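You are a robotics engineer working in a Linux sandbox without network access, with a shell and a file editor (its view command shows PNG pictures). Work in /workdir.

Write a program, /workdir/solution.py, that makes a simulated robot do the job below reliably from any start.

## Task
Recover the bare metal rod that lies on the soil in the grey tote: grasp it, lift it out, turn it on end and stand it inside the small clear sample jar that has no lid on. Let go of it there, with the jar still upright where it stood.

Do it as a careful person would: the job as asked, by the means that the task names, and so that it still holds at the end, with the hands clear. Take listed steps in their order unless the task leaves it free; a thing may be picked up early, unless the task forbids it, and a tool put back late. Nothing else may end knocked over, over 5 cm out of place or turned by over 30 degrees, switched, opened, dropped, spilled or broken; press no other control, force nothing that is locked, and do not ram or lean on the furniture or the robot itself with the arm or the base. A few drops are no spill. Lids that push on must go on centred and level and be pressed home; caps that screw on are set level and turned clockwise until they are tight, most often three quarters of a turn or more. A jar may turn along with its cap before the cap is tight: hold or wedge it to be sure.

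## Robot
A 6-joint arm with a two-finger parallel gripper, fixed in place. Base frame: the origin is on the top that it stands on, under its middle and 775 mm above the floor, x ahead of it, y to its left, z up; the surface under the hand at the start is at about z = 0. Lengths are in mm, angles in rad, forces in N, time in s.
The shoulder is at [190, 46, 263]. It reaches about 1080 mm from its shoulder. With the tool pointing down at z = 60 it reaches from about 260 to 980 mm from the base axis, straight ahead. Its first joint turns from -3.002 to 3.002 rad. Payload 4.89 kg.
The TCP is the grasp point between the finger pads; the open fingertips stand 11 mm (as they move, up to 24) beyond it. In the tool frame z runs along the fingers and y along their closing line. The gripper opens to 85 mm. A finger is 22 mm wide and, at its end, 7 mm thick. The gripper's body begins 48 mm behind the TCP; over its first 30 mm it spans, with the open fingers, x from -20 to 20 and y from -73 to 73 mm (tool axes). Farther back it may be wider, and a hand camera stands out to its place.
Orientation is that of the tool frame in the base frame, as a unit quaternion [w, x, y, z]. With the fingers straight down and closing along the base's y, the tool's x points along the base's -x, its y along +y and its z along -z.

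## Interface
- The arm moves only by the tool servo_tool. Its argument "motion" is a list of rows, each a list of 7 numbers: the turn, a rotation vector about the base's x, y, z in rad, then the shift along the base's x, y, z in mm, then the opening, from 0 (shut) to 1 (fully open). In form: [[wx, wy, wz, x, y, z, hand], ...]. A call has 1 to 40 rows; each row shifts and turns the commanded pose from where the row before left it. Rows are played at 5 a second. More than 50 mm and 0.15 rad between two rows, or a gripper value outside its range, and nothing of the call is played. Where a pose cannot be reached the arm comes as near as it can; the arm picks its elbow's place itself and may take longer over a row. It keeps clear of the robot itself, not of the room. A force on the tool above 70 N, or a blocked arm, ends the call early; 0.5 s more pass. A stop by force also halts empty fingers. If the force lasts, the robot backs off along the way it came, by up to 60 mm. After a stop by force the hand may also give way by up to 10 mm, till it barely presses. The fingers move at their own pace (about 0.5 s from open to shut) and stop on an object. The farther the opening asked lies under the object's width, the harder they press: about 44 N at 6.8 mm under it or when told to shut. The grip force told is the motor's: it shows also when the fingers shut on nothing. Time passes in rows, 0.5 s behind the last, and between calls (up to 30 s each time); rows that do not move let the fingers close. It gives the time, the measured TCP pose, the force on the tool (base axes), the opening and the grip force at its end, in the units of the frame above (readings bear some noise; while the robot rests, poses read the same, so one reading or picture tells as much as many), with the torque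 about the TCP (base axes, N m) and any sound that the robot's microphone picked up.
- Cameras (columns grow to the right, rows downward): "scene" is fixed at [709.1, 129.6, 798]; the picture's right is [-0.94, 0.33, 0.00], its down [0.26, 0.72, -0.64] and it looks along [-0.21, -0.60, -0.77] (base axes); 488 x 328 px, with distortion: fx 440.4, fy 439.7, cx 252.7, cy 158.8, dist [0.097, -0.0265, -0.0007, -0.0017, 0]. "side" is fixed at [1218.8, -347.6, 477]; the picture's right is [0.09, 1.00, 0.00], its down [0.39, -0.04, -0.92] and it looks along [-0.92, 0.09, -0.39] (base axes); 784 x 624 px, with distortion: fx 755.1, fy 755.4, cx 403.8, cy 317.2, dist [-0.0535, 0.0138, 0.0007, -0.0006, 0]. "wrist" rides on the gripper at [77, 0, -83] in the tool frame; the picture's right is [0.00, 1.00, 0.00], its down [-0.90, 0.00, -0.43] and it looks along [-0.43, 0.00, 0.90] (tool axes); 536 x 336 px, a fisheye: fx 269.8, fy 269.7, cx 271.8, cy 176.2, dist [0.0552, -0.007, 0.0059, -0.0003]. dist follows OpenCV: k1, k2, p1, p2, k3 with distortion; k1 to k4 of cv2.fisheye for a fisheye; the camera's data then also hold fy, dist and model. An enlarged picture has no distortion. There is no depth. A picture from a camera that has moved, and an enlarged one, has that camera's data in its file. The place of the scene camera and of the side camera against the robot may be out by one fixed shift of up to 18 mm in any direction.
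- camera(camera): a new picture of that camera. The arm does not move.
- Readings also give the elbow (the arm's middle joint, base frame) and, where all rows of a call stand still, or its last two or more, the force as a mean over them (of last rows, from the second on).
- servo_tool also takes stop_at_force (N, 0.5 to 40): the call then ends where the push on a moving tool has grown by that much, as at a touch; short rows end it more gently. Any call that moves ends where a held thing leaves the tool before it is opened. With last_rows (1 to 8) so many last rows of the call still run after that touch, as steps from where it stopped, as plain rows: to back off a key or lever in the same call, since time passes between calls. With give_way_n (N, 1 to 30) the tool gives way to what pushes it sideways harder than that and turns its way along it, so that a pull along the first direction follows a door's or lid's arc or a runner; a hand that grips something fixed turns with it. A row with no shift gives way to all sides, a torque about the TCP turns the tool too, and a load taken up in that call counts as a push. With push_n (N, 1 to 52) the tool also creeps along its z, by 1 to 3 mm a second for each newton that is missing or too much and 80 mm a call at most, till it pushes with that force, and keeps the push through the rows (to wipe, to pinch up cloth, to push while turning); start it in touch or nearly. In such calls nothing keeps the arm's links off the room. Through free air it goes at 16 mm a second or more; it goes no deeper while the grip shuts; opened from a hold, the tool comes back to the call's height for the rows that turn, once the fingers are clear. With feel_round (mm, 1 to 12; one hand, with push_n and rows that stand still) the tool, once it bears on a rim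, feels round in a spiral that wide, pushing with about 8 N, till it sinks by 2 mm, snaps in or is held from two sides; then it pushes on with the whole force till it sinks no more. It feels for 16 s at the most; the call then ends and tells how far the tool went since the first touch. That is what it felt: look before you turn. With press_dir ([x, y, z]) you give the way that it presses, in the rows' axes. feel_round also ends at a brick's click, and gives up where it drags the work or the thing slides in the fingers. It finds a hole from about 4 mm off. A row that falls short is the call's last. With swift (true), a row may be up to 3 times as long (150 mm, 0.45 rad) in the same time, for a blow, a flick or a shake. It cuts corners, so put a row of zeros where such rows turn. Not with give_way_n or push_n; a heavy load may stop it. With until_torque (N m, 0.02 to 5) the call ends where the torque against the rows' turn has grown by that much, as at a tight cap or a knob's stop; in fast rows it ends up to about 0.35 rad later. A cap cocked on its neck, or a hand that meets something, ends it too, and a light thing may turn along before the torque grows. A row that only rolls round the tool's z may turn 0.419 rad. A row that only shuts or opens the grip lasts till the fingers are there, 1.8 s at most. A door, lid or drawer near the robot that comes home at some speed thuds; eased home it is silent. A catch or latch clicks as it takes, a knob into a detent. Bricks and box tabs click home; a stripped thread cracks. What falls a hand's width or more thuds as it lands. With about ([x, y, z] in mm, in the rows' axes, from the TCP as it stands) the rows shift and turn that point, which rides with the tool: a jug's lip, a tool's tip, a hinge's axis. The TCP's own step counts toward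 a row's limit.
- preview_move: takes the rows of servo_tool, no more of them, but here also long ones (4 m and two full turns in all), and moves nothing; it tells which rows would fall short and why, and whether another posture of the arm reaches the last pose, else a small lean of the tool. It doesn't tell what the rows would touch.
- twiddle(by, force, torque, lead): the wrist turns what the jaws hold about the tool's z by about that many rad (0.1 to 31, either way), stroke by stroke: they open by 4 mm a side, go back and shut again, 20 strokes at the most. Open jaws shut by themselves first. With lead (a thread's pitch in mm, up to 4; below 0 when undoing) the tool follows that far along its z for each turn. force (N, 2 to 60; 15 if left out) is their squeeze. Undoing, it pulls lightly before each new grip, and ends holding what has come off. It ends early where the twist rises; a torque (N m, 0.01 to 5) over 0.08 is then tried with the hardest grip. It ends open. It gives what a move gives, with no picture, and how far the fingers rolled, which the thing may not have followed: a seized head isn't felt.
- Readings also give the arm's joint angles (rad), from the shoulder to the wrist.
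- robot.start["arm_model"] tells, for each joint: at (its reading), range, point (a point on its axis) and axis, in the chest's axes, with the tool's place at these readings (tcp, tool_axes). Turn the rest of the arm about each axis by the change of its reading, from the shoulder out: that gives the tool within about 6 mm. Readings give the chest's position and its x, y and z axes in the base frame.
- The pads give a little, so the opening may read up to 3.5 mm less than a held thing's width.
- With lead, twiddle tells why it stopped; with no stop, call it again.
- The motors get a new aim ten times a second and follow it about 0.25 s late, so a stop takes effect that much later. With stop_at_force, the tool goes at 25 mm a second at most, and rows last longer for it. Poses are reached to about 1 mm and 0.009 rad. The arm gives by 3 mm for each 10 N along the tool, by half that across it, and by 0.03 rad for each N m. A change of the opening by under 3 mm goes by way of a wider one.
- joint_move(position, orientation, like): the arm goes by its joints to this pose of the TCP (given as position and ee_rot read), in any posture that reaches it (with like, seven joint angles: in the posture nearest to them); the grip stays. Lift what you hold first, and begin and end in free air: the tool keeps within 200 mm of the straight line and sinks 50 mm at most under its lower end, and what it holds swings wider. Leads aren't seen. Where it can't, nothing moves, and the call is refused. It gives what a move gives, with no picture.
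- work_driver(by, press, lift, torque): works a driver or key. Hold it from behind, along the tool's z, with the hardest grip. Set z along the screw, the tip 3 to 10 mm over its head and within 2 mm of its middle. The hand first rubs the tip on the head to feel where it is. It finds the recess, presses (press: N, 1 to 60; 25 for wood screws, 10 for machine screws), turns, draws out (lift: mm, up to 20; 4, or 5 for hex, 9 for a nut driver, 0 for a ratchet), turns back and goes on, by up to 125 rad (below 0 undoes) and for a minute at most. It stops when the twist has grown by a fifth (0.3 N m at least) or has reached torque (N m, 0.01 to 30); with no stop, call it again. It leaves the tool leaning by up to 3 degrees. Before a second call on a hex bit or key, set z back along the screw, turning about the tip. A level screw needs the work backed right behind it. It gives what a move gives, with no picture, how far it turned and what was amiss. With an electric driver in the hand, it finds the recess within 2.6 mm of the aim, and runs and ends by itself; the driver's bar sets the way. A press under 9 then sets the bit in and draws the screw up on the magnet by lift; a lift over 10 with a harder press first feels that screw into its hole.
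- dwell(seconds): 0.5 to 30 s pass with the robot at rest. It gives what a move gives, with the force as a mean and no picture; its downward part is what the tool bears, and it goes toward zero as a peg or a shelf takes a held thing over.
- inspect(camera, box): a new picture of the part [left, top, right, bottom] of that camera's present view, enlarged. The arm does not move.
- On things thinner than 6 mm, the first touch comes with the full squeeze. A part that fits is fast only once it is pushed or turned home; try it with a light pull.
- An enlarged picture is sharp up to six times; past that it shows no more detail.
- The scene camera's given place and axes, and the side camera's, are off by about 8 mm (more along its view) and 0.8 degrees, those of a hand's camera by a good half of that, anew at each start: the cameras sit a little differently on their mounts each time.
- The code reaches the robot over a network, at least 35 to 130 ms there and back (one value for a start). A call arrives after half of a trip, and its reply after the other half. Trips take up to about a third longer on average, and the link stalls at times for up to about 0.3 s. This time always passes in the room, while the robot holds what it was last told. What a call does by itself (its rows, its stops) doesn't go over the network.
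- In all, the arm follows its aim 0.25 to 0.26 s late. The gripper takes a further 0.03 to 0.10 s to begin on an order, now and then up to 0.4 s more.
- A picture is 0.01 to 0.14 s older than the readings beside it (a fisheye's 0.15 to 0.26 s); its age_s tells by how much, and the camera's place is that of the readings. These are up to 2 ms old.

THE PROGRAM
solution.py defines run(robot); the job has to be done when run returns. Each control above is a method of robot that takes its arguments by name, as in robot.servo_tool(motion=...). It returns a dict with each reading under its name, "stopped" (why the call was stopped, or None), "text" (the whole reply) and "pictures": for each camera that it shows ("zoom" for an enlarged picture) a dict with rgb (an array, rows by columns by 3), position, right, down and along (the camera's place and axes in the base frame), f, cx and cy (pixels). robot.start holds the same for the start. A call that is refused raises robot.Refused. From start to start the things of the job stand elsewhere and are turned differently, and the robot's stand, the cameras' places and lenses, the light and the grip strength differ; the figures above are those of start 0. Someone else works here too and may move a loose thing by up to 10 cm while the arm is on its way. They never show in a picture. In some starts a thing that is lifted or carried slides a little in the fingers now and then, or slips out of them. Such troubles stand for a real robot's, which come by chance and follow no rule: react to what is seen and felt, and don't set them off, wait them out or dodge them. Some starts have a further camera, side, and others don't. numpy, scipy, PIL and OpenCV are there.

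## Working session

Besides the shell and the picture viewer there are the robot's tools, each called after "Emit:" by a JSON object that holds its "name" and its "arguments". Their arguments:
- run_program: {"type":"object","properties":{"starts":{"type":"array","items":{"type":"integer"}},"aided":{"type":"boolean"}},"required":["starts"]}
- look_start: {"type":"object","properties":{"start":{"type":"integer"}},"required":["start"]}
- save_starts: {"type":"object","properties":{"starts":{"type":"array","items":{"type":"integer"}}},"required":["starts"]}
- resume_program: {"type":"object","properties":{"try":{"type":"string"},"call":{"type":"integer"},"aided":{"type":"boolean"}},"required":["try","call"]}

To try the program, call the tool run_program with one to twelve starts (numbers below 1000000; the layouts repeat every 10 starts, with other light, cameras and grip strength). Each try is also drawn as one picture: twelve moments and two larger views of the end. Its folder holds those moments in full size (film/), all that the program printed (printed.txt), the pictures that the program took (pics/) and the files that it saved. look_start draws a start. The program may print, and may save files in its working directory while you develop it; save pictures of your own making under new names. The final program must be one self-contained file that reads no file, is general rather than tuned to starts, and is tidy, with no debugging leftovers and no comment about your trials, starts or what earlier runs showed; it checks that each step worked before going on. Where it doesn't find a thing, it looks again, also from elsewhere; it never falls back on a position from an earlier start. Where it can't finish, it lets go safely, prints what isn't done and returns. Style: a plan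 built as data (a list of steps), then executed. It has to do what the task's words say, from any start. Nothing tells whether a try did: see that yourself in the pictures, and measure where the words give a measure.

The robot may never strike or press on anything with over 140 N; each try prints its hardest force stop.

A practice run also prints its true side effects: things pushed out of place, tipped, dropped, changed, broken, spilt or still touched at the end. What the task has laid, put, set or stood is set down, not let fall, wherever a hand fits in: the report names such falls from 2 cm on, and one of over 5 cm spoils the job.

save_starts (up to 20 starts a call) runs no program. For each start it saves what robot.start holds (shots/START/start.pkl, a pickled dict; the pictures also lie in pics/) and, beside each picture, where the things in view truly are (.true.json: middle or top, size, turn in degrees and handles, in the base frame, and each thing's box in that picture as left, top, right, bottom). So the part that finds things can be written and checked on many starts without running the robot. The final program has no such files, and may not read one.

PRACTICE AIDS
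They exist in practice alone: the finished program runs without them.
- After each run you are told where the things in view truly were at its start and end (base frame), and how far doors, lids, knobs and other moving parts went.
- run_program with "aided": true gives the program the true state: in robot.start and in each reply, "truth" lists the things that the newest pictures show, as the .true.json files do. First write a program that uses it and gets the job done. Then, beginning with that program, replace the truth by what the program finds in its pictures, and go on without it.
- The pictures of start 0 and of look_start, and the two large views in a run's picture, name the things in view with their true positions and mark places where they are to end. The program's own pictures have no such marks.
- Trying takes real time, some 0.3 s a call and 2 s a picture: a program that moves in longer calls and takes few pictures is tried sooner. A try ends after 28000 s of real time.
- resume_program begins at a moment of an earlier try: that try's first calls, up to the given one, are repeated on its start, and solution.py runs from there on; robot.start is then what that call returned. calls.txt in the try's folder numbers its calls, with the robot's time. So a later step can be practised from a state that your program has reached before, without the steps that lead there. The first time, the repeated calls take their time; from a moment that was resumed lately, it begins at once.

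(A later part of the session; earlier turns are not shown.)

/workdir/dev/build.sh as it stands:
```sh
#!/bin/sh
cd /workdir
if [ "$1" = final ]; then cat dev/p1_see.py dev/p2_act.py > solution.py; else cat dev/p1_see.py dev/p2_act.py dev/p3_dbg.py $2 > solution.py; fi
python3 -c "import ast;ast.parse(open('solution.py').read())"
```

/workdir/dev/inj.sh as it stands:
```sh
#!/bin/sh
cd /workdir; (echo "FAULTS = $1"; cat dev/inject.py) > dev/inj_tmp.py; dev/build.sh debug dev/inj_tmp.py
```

```bash
cd /workdir; sed -n 420,952p solution.py
```

```text
        self.fixed = [name for name in robot.start["pictures"] if name != "wrist"]
        scene = View(robot.start["pictures"]["scene"])
        sight = scene.axes[:, 2]
        self.work_area = level(scene.origin + sight * (WORK_Z - scene.origin[2]) / sight[2])

    def view(self, camera, picture):
        return View(picture, self.mount) if camera == "wrist" else View(picture)

    def wide(self, camera):
        return self.view(camera, self.robot.camera(camera=camera)["pictures"][camera])

    def enlarged(self, camera, wide, points, margin):
        """An enlarged picture that holds the points, with `margin` mm round them."""
        offsets = margin * np.vstack([wide.axes.T[:2], -wide.axes.T[:2]])
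        pixels = wide.project(np.reshape(points, (-1, 1, 3)) + offsets).reshape(-1, 2)
        size = np.array([wide.width, wide.height])
        low, high = np.clip(pixels.min(0), 0, size), np.clip(pixels.max(0), 0, size)
        half = np.clip((high - low).max(), 50, size.min()) / 2
        middle = np.clip((low + high) / 2, half, size - half)
        box = [int(v) for v in np.r_[middle - half, middle + half]]
        return self.view(camera, self.robot.inspect(camera=camera, box=box)["pictures"]["zoom"])

    def enlarged_rod(self, camera, wide, rod, margin):
        ends = rod.middle + np.outer([-ROD_HALF, ROD_HALF], rod.axis)
        return self.enlarged(camera, wide, ends, margin)

    def collar(self, near, reach, wide=None):
        """The collar's middle and a sighting of it by the hand camera, or None."""
        wide = wide or self.wide("wrist")
        for _, place in spot_collars(wide, near, reach)[:3]:
            close = self.enlarged("wrist", wide, place, 42)
            fit = fit_collar(close, place)
            if fit:
                return fit[0], (close.picture, fit[1])
        return None

    def lying_rod(self, cameras, near, reach):
        """The likeliest find of the lying rod in these cameras, or None."""
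        finds = []
        wides = {camera: self.wide(camera) for camera in cameras}
        for height, camera in product((ON_SOIL_Z, ON_BENCH_Z), cameras):
            bars = [bar for _, bar in spot_rods(wides[camera], near, reach, height) if self.worth_a_look(bar)]
            for bar in bars[:3]:
                close = self.enlarged_rod(camera, wides[camera], bar, 30)
                fit = fit_spotted_rod(close, bar)
                find = Find(fit.merit + 3 * greyness(wides[camera], fit.rod), fit.rod, close)
                if find.likeness > LIKELY and self.worth_a_look(find.rod):
                    if find.likeness > UNMISTAKABLE:
                        return find
                    finds.append(find)
        return max(finds, key=lambda find: find.likeness, default=None)

    def worth_a_look(self, rod):
        misled = sum(np.linalg.norm(rod.middle - place) < 40 for place in self.false_leads)
        return within_reach(rod.middle) and misled < 2

    def jar_hints(self):
        for camera in self.fixed:
            collars = spot_collars(self.wide(camera), self.work_area, 700)
            yield from [place for _, place in collars if within_reach(place)][:2]

    def rod_hints(self):
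        find = self.lying_rod(self.fixed, self.work_area, 600)
        if find:
            yield find.rod.middle

    def sweep(self):
        """Places spread over the work area, to look at when no fixed camera helps."""
        return [distance * toward(heading(self.work_area) + angle) + COLLAR_Z * UP
                for angle in (0.0, -0.4, 0.4) for distance in (620, 880)]


# ---------------------------------------------------------------- the arm

FULL_OPENING = 85.0
POINTING_DOWN = np.diag([1.0, -1.0, -1.0])
WRIST_OFFSET = 190.0    # how far the plane of the arm passes beside the tool
MOST_TWIST = 2.9        # of the last joint, either way


def tool_axes(yaw, lean, roll=0.0):
    """The tool with its camera side toward `yaw` and its fingers leaning that way."""
    return turn(yaw * UP) @ turn([0, -lean, 0]) @ POINTING_DOWN @ turn([0, 0, roll])


def limit_twist(place, yaw, most):
    """The yaw nearest to the given one that turns the last joint by `most` at most."""
    untwisted = heading(place) + np.pi - WRIST_OFFSET / np.linalg.norm(place[:2])
    return untwisted + np.clip(wrap(yaw - untwisted), -most, most)


def yaw_and_swing(place, axes):
    """Splits an orientation into a yaw, counted as the last joint turns, and a swing."""
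    whole = Rotation.from_matrix(axes @ POINTING_DOWN)
    _, _, z, w = whole.as_quat()
    yaw = limit_twist(place, 2 * np.arctan2(z, w), np.pi)
    return np.r_[yaw, rotvec(turn(-yaw * UP) @ whole.as_matrix())]


class Arm:
    """Moves the tool and keeps its last readings."""

    def __init__(self, robot):
        self.robot = robot
        self.opening = FULL_OPENING
        self.read(robot.start)

    def read(self, reply):
        w, x, y, z = reply["ee_rot"]
        self.place = np.array(reply["position"], float)
        self.axes = Rotation.from_quat([x, y, z, w]).as_matrix()
        self.width = reply["width"]

    def row(self, spin=(0, 0, 0), shift=(0, 0, 0)):
        return [*map(float, spin), *map(float, shift), self.opening / FULL_OPENING]

    def rows(self, poses, stride, spin=0.11):
        """Rows that lead through the poses (place, axes) on straight lines."""
        rows, place, axes = [], self.place, self.axes
        for next_place, next_axes in poses:
            first, last = yaw_and_swing(place, axes), yaw_and_swing(next_place, next_axes)
            shift = next_place - place
            count = int(max(np.linalg.norm(shift) / stride, np.linalg.norm(last - first) / spin)) + 1
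            for between in np.linspace(first, last, count + 1)[1:]:
                now = turn(between[0] * UP) @ turn(between[1:]) @ POINTING_DOWN
                rows.append(self.row(rotvec(now @ axes.T), shift / count))
                axes = now
            place = next_place
        return rows

    def play(self, rows, **options):
        """Plays the rows; tells whether they ran to their end."""
        for first in range(0, len(rows), 40):
            reply = self.robot.servo_tool(motion=rows[first:first + 40], **options)
            self.read(reply)
            if reply["stopped"]:
                return False
        return True

    def can_reach(self, *poses):
        return "fall short" not in self.robot.preview_move(motion=self.rows(poses, 150, 0.25))["text"]

    def move(self, place, axes, stride=40):
        """A free move that comes to rest; tells whether it arrived."""
        done = self.play(self.rows([(place, axes)], stride) + [self.row()] * 2)
        return done and np.linalg.norm(self.place - place) < 8

    def feel_down(self, *legs):
        """Sinks through the legs (height, mm per row) until a touch; tells whether it touched."""
        rows, height = [], self.place[2]
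        for next_height, stride in legs:
            count = int(np.ceil((height - next_height) / stride))
            if count > 0:
                rows += [self.row(shift=(next_height - height) / count * UP)] * count
                height = next_height
        return not self.play(rows, stop_at_force=3)

    def rise_to(self, height, stride=25):
        if self.place[2] < height - 5:
            self.move(level(self.place) + height * UP, self.axes, stride)

    def set_fingers(self, *openings):
        """Takes the fingers through the openings, one after the other."""
        rows = []
        for self.opening in openings:
            rows.append(self.row())
        self.play(rows + [self.row()])


# ---------------------------------------------------------------- the job

SLANT = np.pi / 4                           # between the tool and the held rod
FINGER_CORNER = np.array([-11, 0, 23.3])    # lowest point of a slanted finger, in the tool frame
FREE_Z = 180.0          # above this the empty hand clears what stands near the jar and the tote
TRAVEL_Z = 270.0        # above this an upright rod in the hand does so too
FOOT_TRAVEL_Z = 145.0   # the height of the rod's foot on its way to the jar

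# Where to hold the rod: at which end (+1 is the head), how far from the middle, the
# radius there, and how far the fingers reach under the axis.
Hold = namedtuple("Hold", "end along radius depth")
HOLDS = [Hold(+1, 48.0, HEAD_RADIUS, 9.5), Hold(-1, 47.0, SHAFT_RADIUS, 6.5)]

# How to face a place: the tool's outward lean, its roll, the place in the tool frame,
# and the least height of the tool.
Stance = namedtuple("Stance", "lean roll target floor", defaults=[FREE_Z])
OVERVIEW = Stance(0.35, 0.0, (0, 0, 220), TRAVEL_Z)
OVERVIEW_HOLDING = Stance(SLANT, 0.0, (20, 0, 290), TRAVEL_Z)
CALIBRATION = [Stance(0.35, -1.4, (0, 0, 115)), Stance(0.35, 1.4, (0, 0, 115)),
               Stance(SLANT, 0.0, (50, 0, 135)),
               Stance(SLANT, -0.7, (0, 0, 150)), Stance(SLANT, 0.7, (0, 0, 150))]
CHECKS = [Stance(SLANT, 0.0, (25, 0, 190)), Stance(SLANT, 0.9, (0, 0, 190)),
          Stance(SLANT, -0.9, (0, 0, 190))]

# The sides from which the hand comes to the jar, in the order of trying: angles from the
# way to the robot, counted away from the tote.
APPROACHES = [0.3, 0.8, 0.0]


class Setback(Exception):
    """A step did not work; the plan goes on from the step `resume`, or ends if that is None."""

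    def __init__(self, reason, resume=None):
        super().__init__(reason)
        self.resume = resume


def pad_point(hold):
    """Where the rod's axis passes between the pads, in the tool frame."""
    return FINGER_CORNER + hold.depth * np.array([np.sin(SLANT), 0, -np.cos(SLANT)])


def grasp_pose(rod, hold):
    """The tool's pose for that hold; the camera is on top, on the side of the free end.

    Where the last joint cannot quite follow the rod, the closing fingers turn it the rest.
    """
    free = -hold.end * rod.axis
    pads = rod.middle - hold.along * free
    axes = tool_axes(limit_twist(pads, heading(free), MOST_TWIST), SLANT + np.arcsin(free[2]))
    return pads - axes @ pad_point(hold), axes


class Job:
    """The steps of the plan and what they have learned so far."""

    def __init__(self, robot):
        self.arm, self.eyes = Arm(robot), Eyes(robot)
        self.jar = None         # the middle of the jar's collar
        self.sighting = None    # the picture in which the jar was last found
        self.tote = None        # a place in the tote
        self.rod_hint = None    # where to look for the rod first
        self.rod = None         # the rod as it lay
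        self.rod_views = []     # the pictures in which it was measured there
        self.hold = None
        self.held = None        # the rod in the tool frame, while it is in the hand
        self.failed_holds = []
        self.failed_entries = 0

    # -- helpers

    def go(self, place, axes, stride=40):
        arrived = self.arm.move(place, axes, stride)
        self.check_grip()
        if not arrived:
            raise Setback("the arm was held up", "lift the rod out" if self.held else "find the rod")

    def go_up(self, height, stride=25):
        if self.arm.place[2] < height - 5:
            self.go(level(self.arm.place) + height * UP, self.arm.axes, stride)

    def face(self, place, stance):
        """Points the hand camera at a place; tells whether the arm got there."""
        if not within_reach(place):
            return False
        if self.held:
            self.go_up(TRAVEL_Z)
        else:
            self.arm.rise_to(FREE_Z)
            self.arm.opening = FULL_OPENING
        for lean in (stance.lean, stance.lean + 0.25, stance.lean + 0.5):
            axes = tool_axes(heading(place) + np.pi, -lean, stance.roll)
            tcp = place - axes @ stance.target
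            tcp[2] = max(tcp[2], stance.floor)
            if self.arm.can_reach((tcp, axes)):
                arrived = self.arm.move(tcp, axes)
                self.check_grip()
                return arrived
        return False

    def check_grip(self):
        if self.held and self.arm.width < SHAFT_RADIUS:
            self.rod_hint, self.held = level(self.foot()) + ON_SOIL_Z * UP, None
            raise Setback("the rod slipped out of the fingers", "see where the rod fell")

    def rod_in_hand(self):
        return Rod(self.arm.place + self.arm.axes @ self.held.middle, self.arm.axes @ self.held.axis)

    def foot(self):
        rod = self.rod_in_hand()
        return rod.middle - self.hold.end * ROD_HALF * rod.axis

    def measure_held(self, wide):
        """Updates how the rod sits in the fingers; tells whether it was seen clearly."""
        arm, guess = self.arm, self.rod_in_hand()
        close = self.eyes.enlarged_rod("wrist", wide, guess, 22)
        pads = arm.place + arm.axes @ pad_point(self.hold)
        rod, _, clarity = fit_held_rod(close, guess, pads, arm.axes[:, 1])
        if clarity > CLEAR_HELD:
            self.held = Rod(arm.axes.T @ (rod.middle - arm.place), arm.axes.T @ rod.axis)
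        return clarity > CLEAR_HELD

    def upright_pose(self, foot, yaw):
        """The tool's pose that stands the held rod on `foot`, the camera side toward `yaw`."""
        axes = tool_axes(yaw, SLANT - np.pi / 2)
        top = self.hold.end * self.held.axis
        axes = turn(np.cross(axes @ top, UP)) @ axes
        return foot - axes @ (self.held.middle - ROD_HALF * top), axes

    def approach_yaw(self):
        away_from_tote = np.sign(np.cross(self.jar, self.tote)[2])
        angle = APPROACHES[self.failed_entries % len(APPROACHES)]
        return heading(self.jar) + np.pi + angle * away_from_tote

    def search_jar(self, stance):
        known = [] if self.jar is None else [self.jar]
        for place in chain(known, self.eyes.jar_hints(), self.eyes.sweep()):
            found = self.face(place, stance) and self.eyes.collar(place, 260)
            if found:
                self.jar, self.sighting = found
                return
        raise Setback("no open jar was found")

    def add_rod_view(self):
        """Refines the lying rod with a picture from where the hand is now."""
        wide = self.eyes.wide("wrist")
        self.rod_views.append(self.eyes.enlarged_rod("wrist", wide, self.rod, 25))
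        rod = fit_rod(self.rod_views, self.rod, free_doubt(self.rod, 3, 0.08, 8)).rod
        if greyness(wide, rod) < GREY_ENOUGH:
            self.eyes.false_leads.append(self.rod.middle)
            raise Setback("a closer look does not show the rod there", "find the rod")
        self.rod = rod

    def rod_stands_in_jar(self):
        """Looks at the jar from the side; tells whether the rod stands in it."""
        for stance in CHECKS:
            wide = self.face(self.jar, stance) and self.eyes.wide("wrist")
            found = wide and self.eyes.collar(self.jar, 150, wide)
            if found:
                self.jar = found[0]
                close = self.eyes.enlarged_rod("wrist", wide, Rod(self.jar - 10 * UP, UP), 35)
                if standing_clarity(close, self.jar, self.hold.end) > CLEAR_IN_JAR:
                    return True
        return False

    def put_back(self):
        """Lays the held rod down where it was taken up, and lets go."""
        arm = self.arm
        tcp, axes = grasp_pose(self.rod, self.hold)
        arm.rise_to(TRAVEL_Z)
        arm.move(level(tcp) + TRAVEL_Z * UP, axes, 30)
        arm.move(level(tcp) + FREE_Z * UP, axes, 25)
        arm.feel_down((tcp[2] + 15, 5), (tcp[2] - 3, 2.5))
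        self.held = None
        arm.set_fingers(2 * self.hold.radius + 17)
        arm.rise_to(FREE_Z)

    # -- the steps

    def survey(self):
        self.rod_hint = next(self.eyes.rod_hints(), None)

    def find_jar(self):
        self.search_jar(OVERVIEW)

    def calibrate(self):
        sightings = [self.sighting]
        for stance in CALIBRATION:
            found = len(sightings) < 4 and self.face(self.jar, stance) and self.eyes.collar(self.jar, 70)
            if found:
                sightings.append(found[1])
        mount, jar, misfit = fit_mount(sightings, self.jar)
        if len(sightings) < 3 or misfit > 0.4:
            raise Setback("the views of the jar do not agree", "find the jar")
        self.eyes.mount, self.jar = mount, jar

    def find_rod(self):
        known = [] if self.rod_hint is None else [self.rod_hint]
        for place in chain(known, self.eyes.rod_hints(), self.eyes.sweep()):
            find = self.face(place, OVERVIEW) and self.eyes.lying_rod(["wrist"], place, 260)
            if find:
                self.rod, self.rod_views, self.rod_hint = find.rod, [find.view], find.rod.middle
                return
        raise Setback("no rod was found that the hand can get at")

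    def choose_hold(self):
        def room(hold):
            """The distance between the jar and the low part of the hand, up to what is ample."""
            tcp, axes = grasp_pose(self.rod, hold)
            hand = tcp - np.outer(np.arange(-25, 200, 25), axes[:, 2])
            return min([100] + [np.linalg.norm(level(p - self.jar)) for p in hand if p[2] < JAR_LIP_Z + 30])

        for hold in sorted(HOLDS, key=lambda h: (self.failed_holds.count(h), -room(h))):
            tcp, axes = grasp_pose(self.rod, hold)
            if room(hold) > 60 and self.arm.can_reach((level(tcp) + FREE_Z * UP, axes), (tcp, axes)):
                self.hold = hold
                return
        self.eyes.false_leads.append(self.rod.middle)
        raise Setback("the hand cannot get at what was found", "find the rod")

    def measure_rod(self):
        seen_from = self.rod_views[0].origin - self.rod.middle
        other_side = np.sign(np.cross(seen_from, UP) @ self.rod.axis)
        yaw = limit_twist(self.rod.middle, heading(-self.hold.end * self.rod.axis), MOST_TWIST - 0.3)
        axes = turn(0.35 * other_side * self.rod.axis) @ tool_axes(yaw, 0.4)
        tcp = self.rod.middle - 140 * axes[:, 2]
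        tcp[2] = max(tcp[2], FREE_Z + 15)
        if self.arm.can_reach((tcp, axes)):
            self.go(tcp, axes)
            self.add_rod_view()
        tcp, axes = grasp_pose(self.rod, self.hold)
        self.arm.opening = 2 * self.hold.radius + 17
        self.go(level(tcp) + max(tcp[2] + 50, FREE_Z - 15) * UP, axes)
        self.add_rod_view()

    def grasp(self):
        arm, hold = self.arm, self.hold
        tcp, axes = grasp_pose(self.rod, hold)
        self.go(level(tcp) + arm.place[2] * UP, axes)
        if arm.feel_down((tcp[2] + 10, 5), (tcp[2], 2.5)):
            if arm.place[2] - tcp[2] > hold.depth - 5:
                self.failed_holds.append(hold)
                raise Setback("the hand met something on its way down", "find the rod")
            arm.move(arm.place + 1.5 * UP, arm.axes)
        width = 2 * hold.radius
        arm.set_fingers(width + 11, width + 7, width + 3, 0, 0)
        if not width - 4.5 < arm.width < width + 2:
            self.failed_holds.append(hold)
            arm.set_fingers(width + 17)
            raise Setback("the fingers did not close on the rod", "find the rod")
        middle = arm.axes.T @ (self.rod.middle - arm.place) * [1, 0, 1]
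        self.held = Rod(middle, unit(arm.axes.T @ self.rod.axis * [1, 0, 1]))
        if self.tote is None:
            self.tote = self.rod.middle

    def lift(self):
        self.go_up(FREE_Z + 20, 18)

    def turn_on_end(self):
        yaw = limit_twist(self.arm.place, heading(self.arm.axes[:, 0]), 1.0)
        tcp, axes = self.upright_pose(FOOT_TRAVEL_Z * UP, yaw)
        self.go(level(self.arm.place) + tcp[2] * UP, axes)
        if not self.measure_held(self.eyes.wide("wrist")):
            self.put_back()
            raise Setback("the rod does not sit well in the fingers", "find the rod")

    def carry(self):
        self.go_up(self.arm.place[2] + FOOT_TRAVEL_Z - self.foot()[2])
        yaw = self.approach_yaw()
        self.go(*self.upright_pose(level(self.jar) + 25 * toward(yaw) + FOOT_TRAVEL_Z * UP, yaw), 30)

    def aim(self):
        for _ in range(6):
            wide = self.eyes.wide("wrist")
            found = self.eyes.collar(self.jar, 150, wide)
            if not found:
                self.search_jar(OVERVIEW_HOLDING)
                raise Setback("the jar had to be looked for again", "carry the rod to the jar")
            self.jar = found[0]
            if not self.measure_held(wide):
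                break
            foot = self.jar + (JAR_LIP_Z - COLLAR_Z + 12) * UP
            tilt = np.linalg.norm(level(self.rod_in_hand().axis))
            if np.linalg.norm(level(self.foot() - foot)) < 2.5 and tilt < 0.04:
                return
            self.go(*self.upright_pose(foot, self.approach_yaw()), 15)
        self.failed_entries += 1
        raise Setback("the rod could not be lined up with the jar", "carry the rod to the jar")

    def lower(self):
        bench = self.jar[2] - COLLAR_Z
        hand = bench + self.arm.place[2] - self.foot()[2]
        touched = self.arm.feel_down((hand + JAR_LIP_Z - 5, 3), (hand + JAR_FLOOR_Z + 10, 5), (hand - 5, 2.5))
        self.check_grip()
        found = self.eyes.collar(self.jar, 40)
        centred = found and np.linalg.norm(level(found[0] - self.foot())) < 14
        if not (touched and centred and self.foot()[2] < bench + JAR_FLOOR_Z + 18):
            self.failed_entries += 1
            raise Setback("the rod did not come down on the jar's floor", "carry the rod to the jar")

    def let_go(self):
        arm, width = self.arm, 2 * self.hold.radius
        arm.set_fingers(width + 3, width + 8, width + 35)
        if arm.width < width + 20:
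            raise Setback("the fingers did not open", "let go")
        self.held, self.rod_hint = None, self.jar
        arm.move(arm.place - 80 * arm.axes[:, 2], arm.axes, 15)

    def check_result(self):
        if not self.rod_stands_in_jar():
            raise Setback("the rod is not seen standing in the jar", "find the rod")

    def see_where_rod_fell(self):
        self.arm.set_fingers(60)
        self.failed_holds = []
        over_jar = np.linalg.norm(level(self.rod_hint - self.jar)) < 40
        if not (over_jar and self.rod_stands_in_jar()):
            raise Setback("the rod has to be picked up again", "find the rod")


# ---------------------------------------------------------------- the plan

Step = namedtuple("Step", "name action then", defaults=[None])
PLAN = [
    Step("look over the bench", Job.survey),
    Step("find the jar", Job.find_jar),
    Step("calibrate the hand camera", Job.calibrate),
    Step("find the rod", Job.find_rod),
    Step("choose a hold", Job.choose_hold),
    Step("measure the rod", Job.measure_rod),
    Step("grasp the rod", Job.grasp),
    Step("lift the rod out", Job.lift),
    Step("turn the rod on end", Job.turn_on_end),
    Step("carry the rod to the jar", Job.carry),
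    Step("line the rod up with the jar", Job.aim),
    Step("lower the rod into the jar", Job.lower),
    Step("let go", Job.let_go),
    Step("check that the rod stands in the jar", Job.check_result, then="done"),
    Step("see where the rod fell", Job.see_where_rod_fell, then="done"),
]
MOST_SETBACKS = 16


def run(robot):
    job = Job(robot)
    names = [step.name for step in PLAN] + ["done"]
    index = setbacks = 0
    while index < len(PLAN):
        step = PLAN[index]
        try:
            step.action(job)
            index = names.index(step.then) if step.then else index + 1
        except (Setback, robot.Refused) as trouble:
            print(f"{step.name}: {trouble}")
            setbacks += 1
            resume = getattr(trouble, "resume", None)
            if resume is None or setbacks > MOST_SETBACKS:
                if job.held:
                    job.put_back()
                job.arm.rise_to(FREE_Z)
                print(f"Not done: the rod is not known to stand in the jar (stopped at '{step.name}').")
                return
            index = names.index(resume)
    print("Done: the rod stands in the jar.")
```

```bash
cd /workdir; cat dev/inject.py
```

```text
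# ======== fault injection (FAULTS: layout -> list of (kind, args))
_JARS = [(574,-431),(485,-634),(592,-496),(659,-621),(468,-600),(579,-577),(521,-434),(595,-641),(559,-434),(816,-685)]
class _Inj:
    def __init__(s, r):
        s._r = r; s.start = r.start; s.Refused = r.Refused
        j = [t['centre'] for t in r.start['truth'] if t['name'] == 'sample jar'][0]
        s.f = _S['faults'] = list(FAULTS.get(int(np.argmin([np.hypot(j[0]-x, j[1]-y) for x, y in _JARS])), []))
        print('FAULTS', s.f); _t('FAULTS', s.f)
    def __getattr__(s, k): return getattr(s._r, k)
    def servo_tool(s, **kw):
        if s.f and s.f[0][0] == 'slip' and _S['step'].startswith(s.f[0][1]) and _S['job'].held and len(kw['motion']) > 3:
            m = kw['motion']; n = max(1, int(len(m) * s.f.pop(0)[2]))
            rows = m[:n] + [[0]*6+[0.5]]*3 + [[0]*7]*3
            r = s._r.servo_tool(**dict(kw, motion=rows)) if 'stop_at_force' not in kw else (s._r.servo_tool(**dict(kw, motion=m[:n])), s._r.servo_tool(motion=rows[n:]))[1]
            r = dict(r); r['stopped'] = 'INJECTED slip'; return r
        return s._r.servo_tool(**kw)
def _pre(st):
    def g(job):
        F = _S['faults']
        while F and F[0][0] != 'slip' and st.name.startswith(F[0][1]):
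            k, _, *a = F.pop(0); _t('INJECT', k, a); _S['step'] = 'inject'; _S['job'] = job
            d = np.array([*a[:2], 0.0]) if len(a) > 1 else None
            if k == 'jar': job.jar = job.jar + d
            if k == 'both': job.jar = job.jar + d; job.arm.move(job.arm.place + d, job.arm.axes)
            if k == 'rod':
                job.rod = Rod(job.rod.middle + d, job.rod.axis); job.rod_hint = job.rod.middle
                for v in job.rod_views: v.origin = v.origin + d
            if k == 'shaft': job.failed_holds.append(HOLDS[0])
            if k == 'blind': job.eyes.fixed = []
            if k == 'noside': job.eyes.fixed = ['scene']
            if k == 'giveup': raise Setback('injected')
            if k == 'relay':
                job.rod = Rod(job.rod.middle + d + (a[3] if len(a) > 3 else -10) * UP, turn(a[2] * UP) @ job.rod.axis)
                job.put_back(); job.arm.move(level(job.arm.place) + 330 * UP, job.arm.axes); job.rod_hint = None; job.tote = None; job.failed_holds = []
                raise Setback('relaid', 'find the rod')
        st.action(job)
    return st._replace(action=g)
PLAN = [_pre(s) for s in PLAN]
_run2 = run
def run(robot): _run2(_Inj(robot))
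```

```bash
cd /workdir; cp solution.py dev/solution.final.v6; dev/inj.sh "{6:[('both','lower',9,9)],7:[('jar','carry',70,60)],0:[('slip','turn',0.9)],1:[('shaft','choose')],2:[('rod','grasp',40,50)],3:[('giveup','carry')],4:[('slip','lift',0.5)],5:[('jar','line',-60,70)]}"; tail -3 solution.py
```

```text
PLAN = [_pre(s) for s in PLAN]
_run2 = run
def run(robot): _run2(_Inj(robot))
```

Emit:
{"name": "run_program", "arguments": {"starts": [70,71,72,73,74,75,76,77], "aided": true}}

```text
start 70: the program ran to its end; ended at 95 s after 75 calls; force stops 0; side effects: none; picture: runs/018_start70/film.png
truly, at the start (base frame, mm): thick metal rod middle [725.0, -205.0, 82.0], turned 17.0 degrees; sample jar middle [574.0, -431.0, 47.0], turned -169.0 degrees
truly, at the end (base frame, mm): thick metal rod middle [574.0, -428.0, 68.0], turned -174.0 degrees; sample jar middle [574.0, -431.0, 47.0], turned -169.0 degrees
FAULTS [('slip', 'turn', 0.9)]
turn the rod on end: the rod slipped out of the fingers
see where the rod fell: the rod has to be picked up again
Done: the rod stands in the jar.

start 71: the program ran to its end; ended at 72 s after 57 calls; force stops 0; side effects: none; picture: runs/018_start71/film.png
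truly, at the start (base frame, mm): thick metal rod middle [690.0, -169.0, 82.0], turned 17.0 degrees; sample jar middle [485.0, -633.0, 47.0], turned 31.0 degrees
truly, at the end (base frame, mm): thick metal rod middle [485.0, -633.0, 68.0], turned -67.0 degrees; sample jar middle [485.0, -633.0, 47.0], turned 31.0 degrees
truly, parts that move: high spot switch turns from -18 (shut) to 18 (open) degrees: 18 at the start, 18 to 18 on the way, 18 at the end
FAULTS [('shaft', 'choose')]
Done: the rod stands in the jar.

start 72: the program ran to its end; ended at 89 s after 74 calls; force stops 0; side effects: none; picture: runs/018_start72/film.png
truly, at the start (base frame, mm): thick metal rod middle [690.0, -170.0, 82.0], turned 17.0 degrees; sample jar middle [592.0, -496.0, 47.0], turned 173.0 degrees
truly, at the end (base frame, mm): thick metal rod middle [589.0, -495.0, 68.0], turned -54.0 degrees; sample jar middle [592.0, -496.0, 47.0], turned 173.0 degrees
truly, parts that move: high spot switch turns from -18 (shut) to 18 (open) degrees: 18 at the start, 18 to 18 on the way, 18 at the end
FAULTS [('rod', 'grasp', 40, 50)]
grasp the rod: the fingers did not close on the rod
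Done: the rod stands in the jar.

start 73: the program ran to its end; ended at 65 s after 48 calls; force stops 0; side effects: none; picture: runs/018_start73/film.png
truly, at the start (base frame, mm): thick metal rod middle [654.0, -134.0, 82.0], turned 17.0 degrees; sample jar middle [659.0, -621.0, 47.0], turned 28.0 degrees; hand rake middle [493.0, 204.0, 21.0], turned 45.0 degrees; high spot switch middle [283.0, 183.0, 65.0], turned to 18.0 degrees (shut -18.0, open 18.0); soil probe middle [290.0, 78.0, 10.0], turned 45.0 degrees
truly, at the end (base frame, mm): thick metal rod middle [654.0, -134.0, 81.0], turned 18.0 degrees; sample jar middle [659.0, -621.0, 47.0], turned 28.0 degrees; sleeved rod middle [1033.0, -438.0, 80.0], turned 155.0 degrees
truly, parts that move: high spot switch turns from -18 (shut) to 18 (open) degrees: 18 at the start, 18 to 18 on the way, 18 at the end
FAULTS [('giveup', 'carry')]
carry the rod to the jar: injected
Not done: the rod is not known to stand in the jar (stopped at 'carry the rod to the jar').

start 74: the program ran to its end; ended at 95 s after 75 calls; force stops 0; side effects: none; picture: runs/018_start74/film.png
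truly, at the start (base frame, mm): thick metal rod middle [690.0, -170.0, 82.0], turned 17.0 degrees; sample jar middle [467.0, -600.0, 47.0], turned -72.0 degrees
truly, at the end (base frame, mm): thick metal rod middle [468.0, -600.0, 68.0], turned -12.0 degrees; sample jar middle [467.0, -600.0, 47.0], turned -72.0 degrees
truly, parts that move: high spot switch turns from -18 (shut) to 18 (open) degrees: 18 at the start, 18 to 18 on the way, 18 at the end
FAULTS [('slip', 'lift', 0.5)]
lift the rod out: the rod slipped out of the fingers
see where the rod fell: the rod has to be picked up again
Done: the rod stands in the jar.

start 75: the program ran to its end; ended at 64 s after 57 calls; force stops 0; side effects: none; picture: runs/018_start75/film.png
truly, at the start (base frame, mm): thick metal rod middle [690.0, -169.0, 82.0], turned 17.0 degrees; sample jar middle [579.0, -577.0, 47.0], turned 89.0 degrees
truly, at the end (base frame, mm): thick metal rod middle [579.0, -574.0, 68.0], turned 3.0 degrees; sample jar middle [579.0, -577.0, 47.0], turned 89.0 degrees
FAULTS [('jar', 'line', -60, 70)]
Done: the rod stands in the jar.

start 76: the program ran to its end; ended at 80 s after 70 calls; force stops 0; side effects: none; picture: runs/018_start76/film.png
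truly, at the start (base frame, mm): thick metal rod middle [725.0, -205.0, 82.0], turned 17.0 degrees; sample jar middle [521.0, -434.0, 47.0], turned 120.0 degrees
truly, at the end (base frame, mm): thick metal rod middle [521.0, -433.0, 68.0], turned 35.0 degrees; sample jar middle [521.0, -434.0, 47.0], turned 120.0 degrees
FAULTS [('both', 'lower', 9, 9)]
lower the rod into the jar: the rod did not come down on the jar's floor
Done: the rod stands in the jar.

start 77: the program ran to its end; ended at 66 s after 57 calls; force stops 0; side effects: none; picture: runs/018_start77/film.png
truly, at the start (base frame, mm): thick metal rod middle [725.0, -205.0, 82.0], turned 17.0 degrees; sample jar middle [595.0, -641.0, 47.0], turned 41.0 degrees; soil probe middle [361.0, 7.0, 10.0], turned 45.0 degrees
truly, at the end (base frame, mm): thick metal rod middle [596.0, -643.0, 68.0], turned 2.0 degrees; sample jar middle [595.0, -641.0, 47.0], turned 41.0 degrees
FAULTS [('jar', 'carry', 70, 60)]
Done: the rod stands in the jar.
```

```bash
cd /workdir; dev/build.sh final; cmp solution.py dev/solution.final.v6 && echo same; grep -nE "truth|FAULTS|open\(|pickle|_t\(|import " solution.py; tail -3 solution.py; python3 -m pyflakes solution.py 2>&1 | head; ls runs | tail -12
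```

```text
same
8:from collections import namedtuple
9:from itertools import chain, product
11:import cv2
12:import numpy as np
13:from scipy.ndimage import gaussian_filter1d, maximum_filter, maximum_filter1d
14:from scipy.optimize import least_squares
15:from scipy.spatial.transform import Rotation
                return
            index = names.index(resume)
    print("Done: the rod stands in the jar.")
python3.13: No module named pyflakes
017_start5320
017_start5321
017_start5322
017_start5323
018_start70
018_start71
018_start72
018_start73
018_start74
018_start75
018_start76
018_start77
```

Emit:
{"name": "run_program", "arguments": {"starts": [300,301,302,303,304,305,306,307,308,309,310,311], "aided": false}}

```text
start 300: the program ran to its end; ended at 65 s after 57 calls; force stops 0; side effects: none; picture: runs/019_start300/film.png
truly, at the start (base frame, mm): thick metal rod middle [725.0, -205.0, 82.0], turned 17.0 degrees; sample jar middle [574.0, -431.0, 47.0], turned -169.0 degrees; high spot switch middle [354.0, 112.0, 65.0], turned to 18.0 degrees (shut -18.0, open 18.0); hand rake middle [564.0, 133.0, 21.0], turned 45.0 degrees; light bar switch middle [311.0, 156.0, 65.0], turned to 18.0 degrees (shut -18.0, open 18.0); soil probe middle [361.0, 7.0, 10.0], turned 45.0 degrees; dusting brush middle [513.0, 251.0, 8.0], turned 45.0 degrees; low spot switch middle [268.0, 199.0, 65.0], turned to 18.0 degrees (shut -18.0, open 18.0)
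truly, at the end (base frame, mm): thick metal rod middle [573.0, -431.0, 68.0], turned 11.0 degrees; sample jar middle [574.0, -431.0, 47.0], turned -169.0 degrees
truly, parts that move: high spot switch turns from -18 (shut) to 18 (open) degrees: 18 at the start, 18 to 18 on the way, 18 at the end; light bar switch turns from -18 (shut) to 18 (open) degrees: 18 at the start, 18 to 18 on the way, 18 at the end; low spot switch turns from -18 (shut) to 18 (open) degrees: 18 at the start, 18 to 18 on the way, 18 at the end
Done: the rod stands in the jar.

start 301: the program ran to its end; ended at 69 s after 57 calls; force stops 0; side effects: none; picture: runs/019_start301/film.png
truly, at the start (base frame, mm): thick metal rod middle [690.0, -169.0, 82.0], turned 17.0 degrees; sample jar middle [485.0, -633.0, 47.0], turned 31.0 degrees
truly, at the end (base frame, mm): thick metal rod middle [485.0, -631.0, 68.0], turned -5.0 degrees; sample jar middle [485.0, -633.0, 47.0], turned 31.0 degrees
Done: the rod stands in the jar.

start 302: the program ran to its end; ended at 67 s after 57 calls; force stops 0; side effects: none; picture: runs/019_start302/film.png
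truly, at the start (base frame, mm): thick metal rod middle [690.0, -169.0, 82.0], turned 17.0 degrees; sample jar middle [592.0, -495.0, 47.0], turned 173.0 degrees; soil probe middle [325.0, 43.0, 10.0], turned 45.0 degrees; hand rake middle [529.0, 169.0, 21.0], turned 45.0 degrees; high spot switch middle [319.0, 148.0, 65.0], turned to 18.0 degrees (shut -18.0, open 18.0)
truly, at the end (base frame, mm): thick metal rod middle [592.0, -494.0, 68.0], turned 8.0 degrees; sample jar middle [592.0, -495.0, 47.0], turned 173.0 degrees
truly, parts that move: high spot switch turns from -18 (shut) to 18 (open) degrees: 18 at the start, 18 to 18 on the way, 18 at the end
Done: the rod stands in the jar.

start 303: the program ran to its end; ended at 74 s after 61 calls; force stops 0; side effects: none; picture: runs/019_start303/film.png
truly, at the start (base frame, mm): thick metal rod middle [654.0, -134.0, 82.0], turned 17.0 degrees; sample jar middle [659.0, -621.0, 47.0], turned 28.0 degrees; soil probe middle [290.0, 78.0, 10.0], turned 45.0 degrees; high spot switch middle [283.0, 183.0, 65.0], turned to 18.0 degrees (shut -18.0, open 18.0); hand rake middle [493.0, 204.0, 21.0], turned 45.0 degrees; light bar switch middle [240.0, 226.0, 65.0], turned to 18.0 degrees (shut -18.0, open 18.0)
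truly, at the end (base frame, mm): thick metal rod middle [658.0, -621.0, 68.0], turned 3.0 degrees; sample jar middle [659.0, -621.0, 47.0], turned 28.0 degrees; soil tamper middle [856.0, -587.0, 68.0], turned -45.0 degrees
truly, parts that move: high spot switch turns from -18 (shut) to 18 (open) degrees: 18 at the start, 18 to 18 on the way, 18 at the end; light bar switch turns from -18 (shut) to 18 (open) degrees: 18 at the start, 18 to 18 on the way, 18 at the end
Done: the rod stands in the jar.

start 304: the program ran to its end; ended at 66 s after 57 calls; force stops 0; side effects: none; picture: runs/019_start304/film.png
truly, at the start (base frame, mm): thick metal rod middle [690.0, -169.0, 82.0], turned 17.0 degrees; sample jar middle [468.0, -600.0, 47.0], turned -72.0 degrees
truly, at the end (base frame, mm): thick metal rod middle [467.0, -600.0, 68.0], turned -5.0 degrees; sample jar middle [468.0, -600.0, 47.0], turned -72.0 degrees
Done: the rod stands in the jar.

start 305: the program ran to its end; ended at 65 s after 57 calls; force stops 0; side effects: none; picture: runs/019_start305/film.png
truly, at the start (base frame, mm): thick metal rod middle [690.0, -170.0, 82.0], turned 17.0 degrees; sample jar middle [578.0, -577.0, 47.0], turned 89.0 degrees
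truly, at the end (base frame, mm): thick metal rod middle [578.0, -576.0, 68.0], turned 1.0 degrees; sample jar middle [578.0, -577.0, 47.0], turned 89.0 degrees
Done: the rod stands in the jar.

start 306: the program ran to its end; ended at 69 s after 57 calls; force stops 0; side effects: none; picture: runs/019_start306/film.png
truly, at the start (base frame, mm): thick metal rod middle [725.0, -205.0, 82.0], turned 17.0 degrees; sample jar middle [521.0, -434.0, 47.0], turned 120.0 degrees; hand rake middle [564.0, 133.0, 21.0], turned 45.0 degrees; soil probe middle [361.0, 7.0, 10.0], turned 45.0 degrees; high spot switch middle [354.0, 112.0, 65.0], turned to 18.0 degrees (shut -18.0, open 18.0)
truly, at the end (base frame, mm): thick metal rod middle [522.0, -434.0, 68.0], turned 7.0 degrees; sample jar middle [521.0, -434.0, 47.0], turned 120.0 degrees
truly, parts that move: high spot switch turns from -18 (shut) to 18 (open) degrees: 18 at the start, 18 to 18 on the way, 18 at the end
Done: the rod stands in the jar.

start 307: the program ran to its end; ended at 70 s after 57 calls; force stops 0; side effects: none; picture: runs/019_start307/film.png
truly, at the start (base frame, mm): thick metal rod middle [725.0, -205.0, 82.0], turned 17.0 degrees; sample jar middle [596.0, -640.0, 47.0], turned 41.0 degrees
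truly, at the end (base frame, mm): thick metal rod middle [595.0, -640.0, 68.0], turned 1.0 degrees; sample jar middle [596.0, -640.0, 47.0], turned 41.0 degrees
Done: the rod stands in the jar.

start 308: the program ran to its end; ended at 64 s after 57 calls; force stops 0; side effects: none; picture: runs/019_start308/film.png
truly, at the start (base frame, mm): thick metal rod middle [690.0, -169.0, 82.0], turned 17.0 degrees; sample jar middle [559.0, -434.0, 47.0], turned -17.0 degrees; soil probe middle [325.0, 43.0, 10.0], turned 45.0 degrees; high spot switch middle [319.0, 148.0, 65.0], turned to 18.0 degrees (shut -18.0, open 18.0); hand rake middle [529.0, 169.0, 21.0], turned 45.0 degrees; light bar switch middle [276.0, 191.0, 65.0], turned to 18.0 degrees (shut -18.0, open 18.0)
truly, at the end (base frame, mm): thick metal rod middle [559.0, -434.0, 68.0], turned 9.0 degrees; sample jar middle [559.0, -434.0, 47.0], turned -17.0 degrees
truly, parts that move: high spot switch turns from -18 (shut) to 18 (open) degrees: 18 at the start, 18 to 18 on the way, 18 at the end; light bar switch turns from -18 (shut) to 18 (open) degrees: 18 at the start, 18 to 18 on the way, 18 at the end
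Done: the rod stands in the jar.

start 309: the program ran to its end; ended at 65 s after 60 calls; force stops 0; side effects: none; picture: runs/019_start309/film.png
truly, at the start (base frame, mm): thick metal rod middle [725.0, -205.0, 82.0], turned 17.0 degrees; sample jar middle [815.0, -685.0, 47.0], turned -64.0 degrees
truly, at the end (base frame, mm): thick metal rod middle [814.0, -684.0, 68.0], turned 9.0 degrees; sample jar middle [815.0, -685.0, 47.0], turned -64.0 degrees; soil tamper middle [926.0, -658.0, 68.0], turned -45.0 degrees; sleeved rod middle [1103.0, -594.0, 80.0], turned 5.0 degrees; sleeved rod middle [1103.0, -509.0, 80.0], turned 155.0 degrees; sleeved rod middle [1146.0, -552.0, 80.0], turned -155.0 degrees
Done: the rod stands in the jar.

start 310: the program ran to its end; ended at 65 s after 57 calls; force stops 0; side effects: none; picture: runs/019_start310/film.png
truly, at the start (base frame, mm): thick metal rod middle [725.0, -205.0, 82.0], turned 17.0 degrees; sample jar middle [574.0, -431.0, 47.0], turned -169.0 degrees
truly, at the end (base frame, mm): thick metal rod middle [573.0, -430.0, 68.0], turned 11.0 degrees; sample jar middle [574.0, -431.0, 47.0], turned -169.0 degrees
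Done: the rod stands in the jar.

start 311: the program ran to its end; ended at 67 s after 57 calls; force stops 0; side effects: none; picture: runs/019_start311/film.png
truly, at the start (base frame, mm): thick metal rod middle [690.0, -169.0, 82.0], turned 17.0 degrees; sample jar middle [485.0, -633.0, 47.0], turned 31.0 degrees
truly, at the end (base frame, mm): thick metal rod middle [486.0, -631.0, 68.0], turned -7.0 degrees; sample jar middle [485.0, -633.0, 47.0], turned 31.0 degrees
Done: the rod stands in the jar.
```

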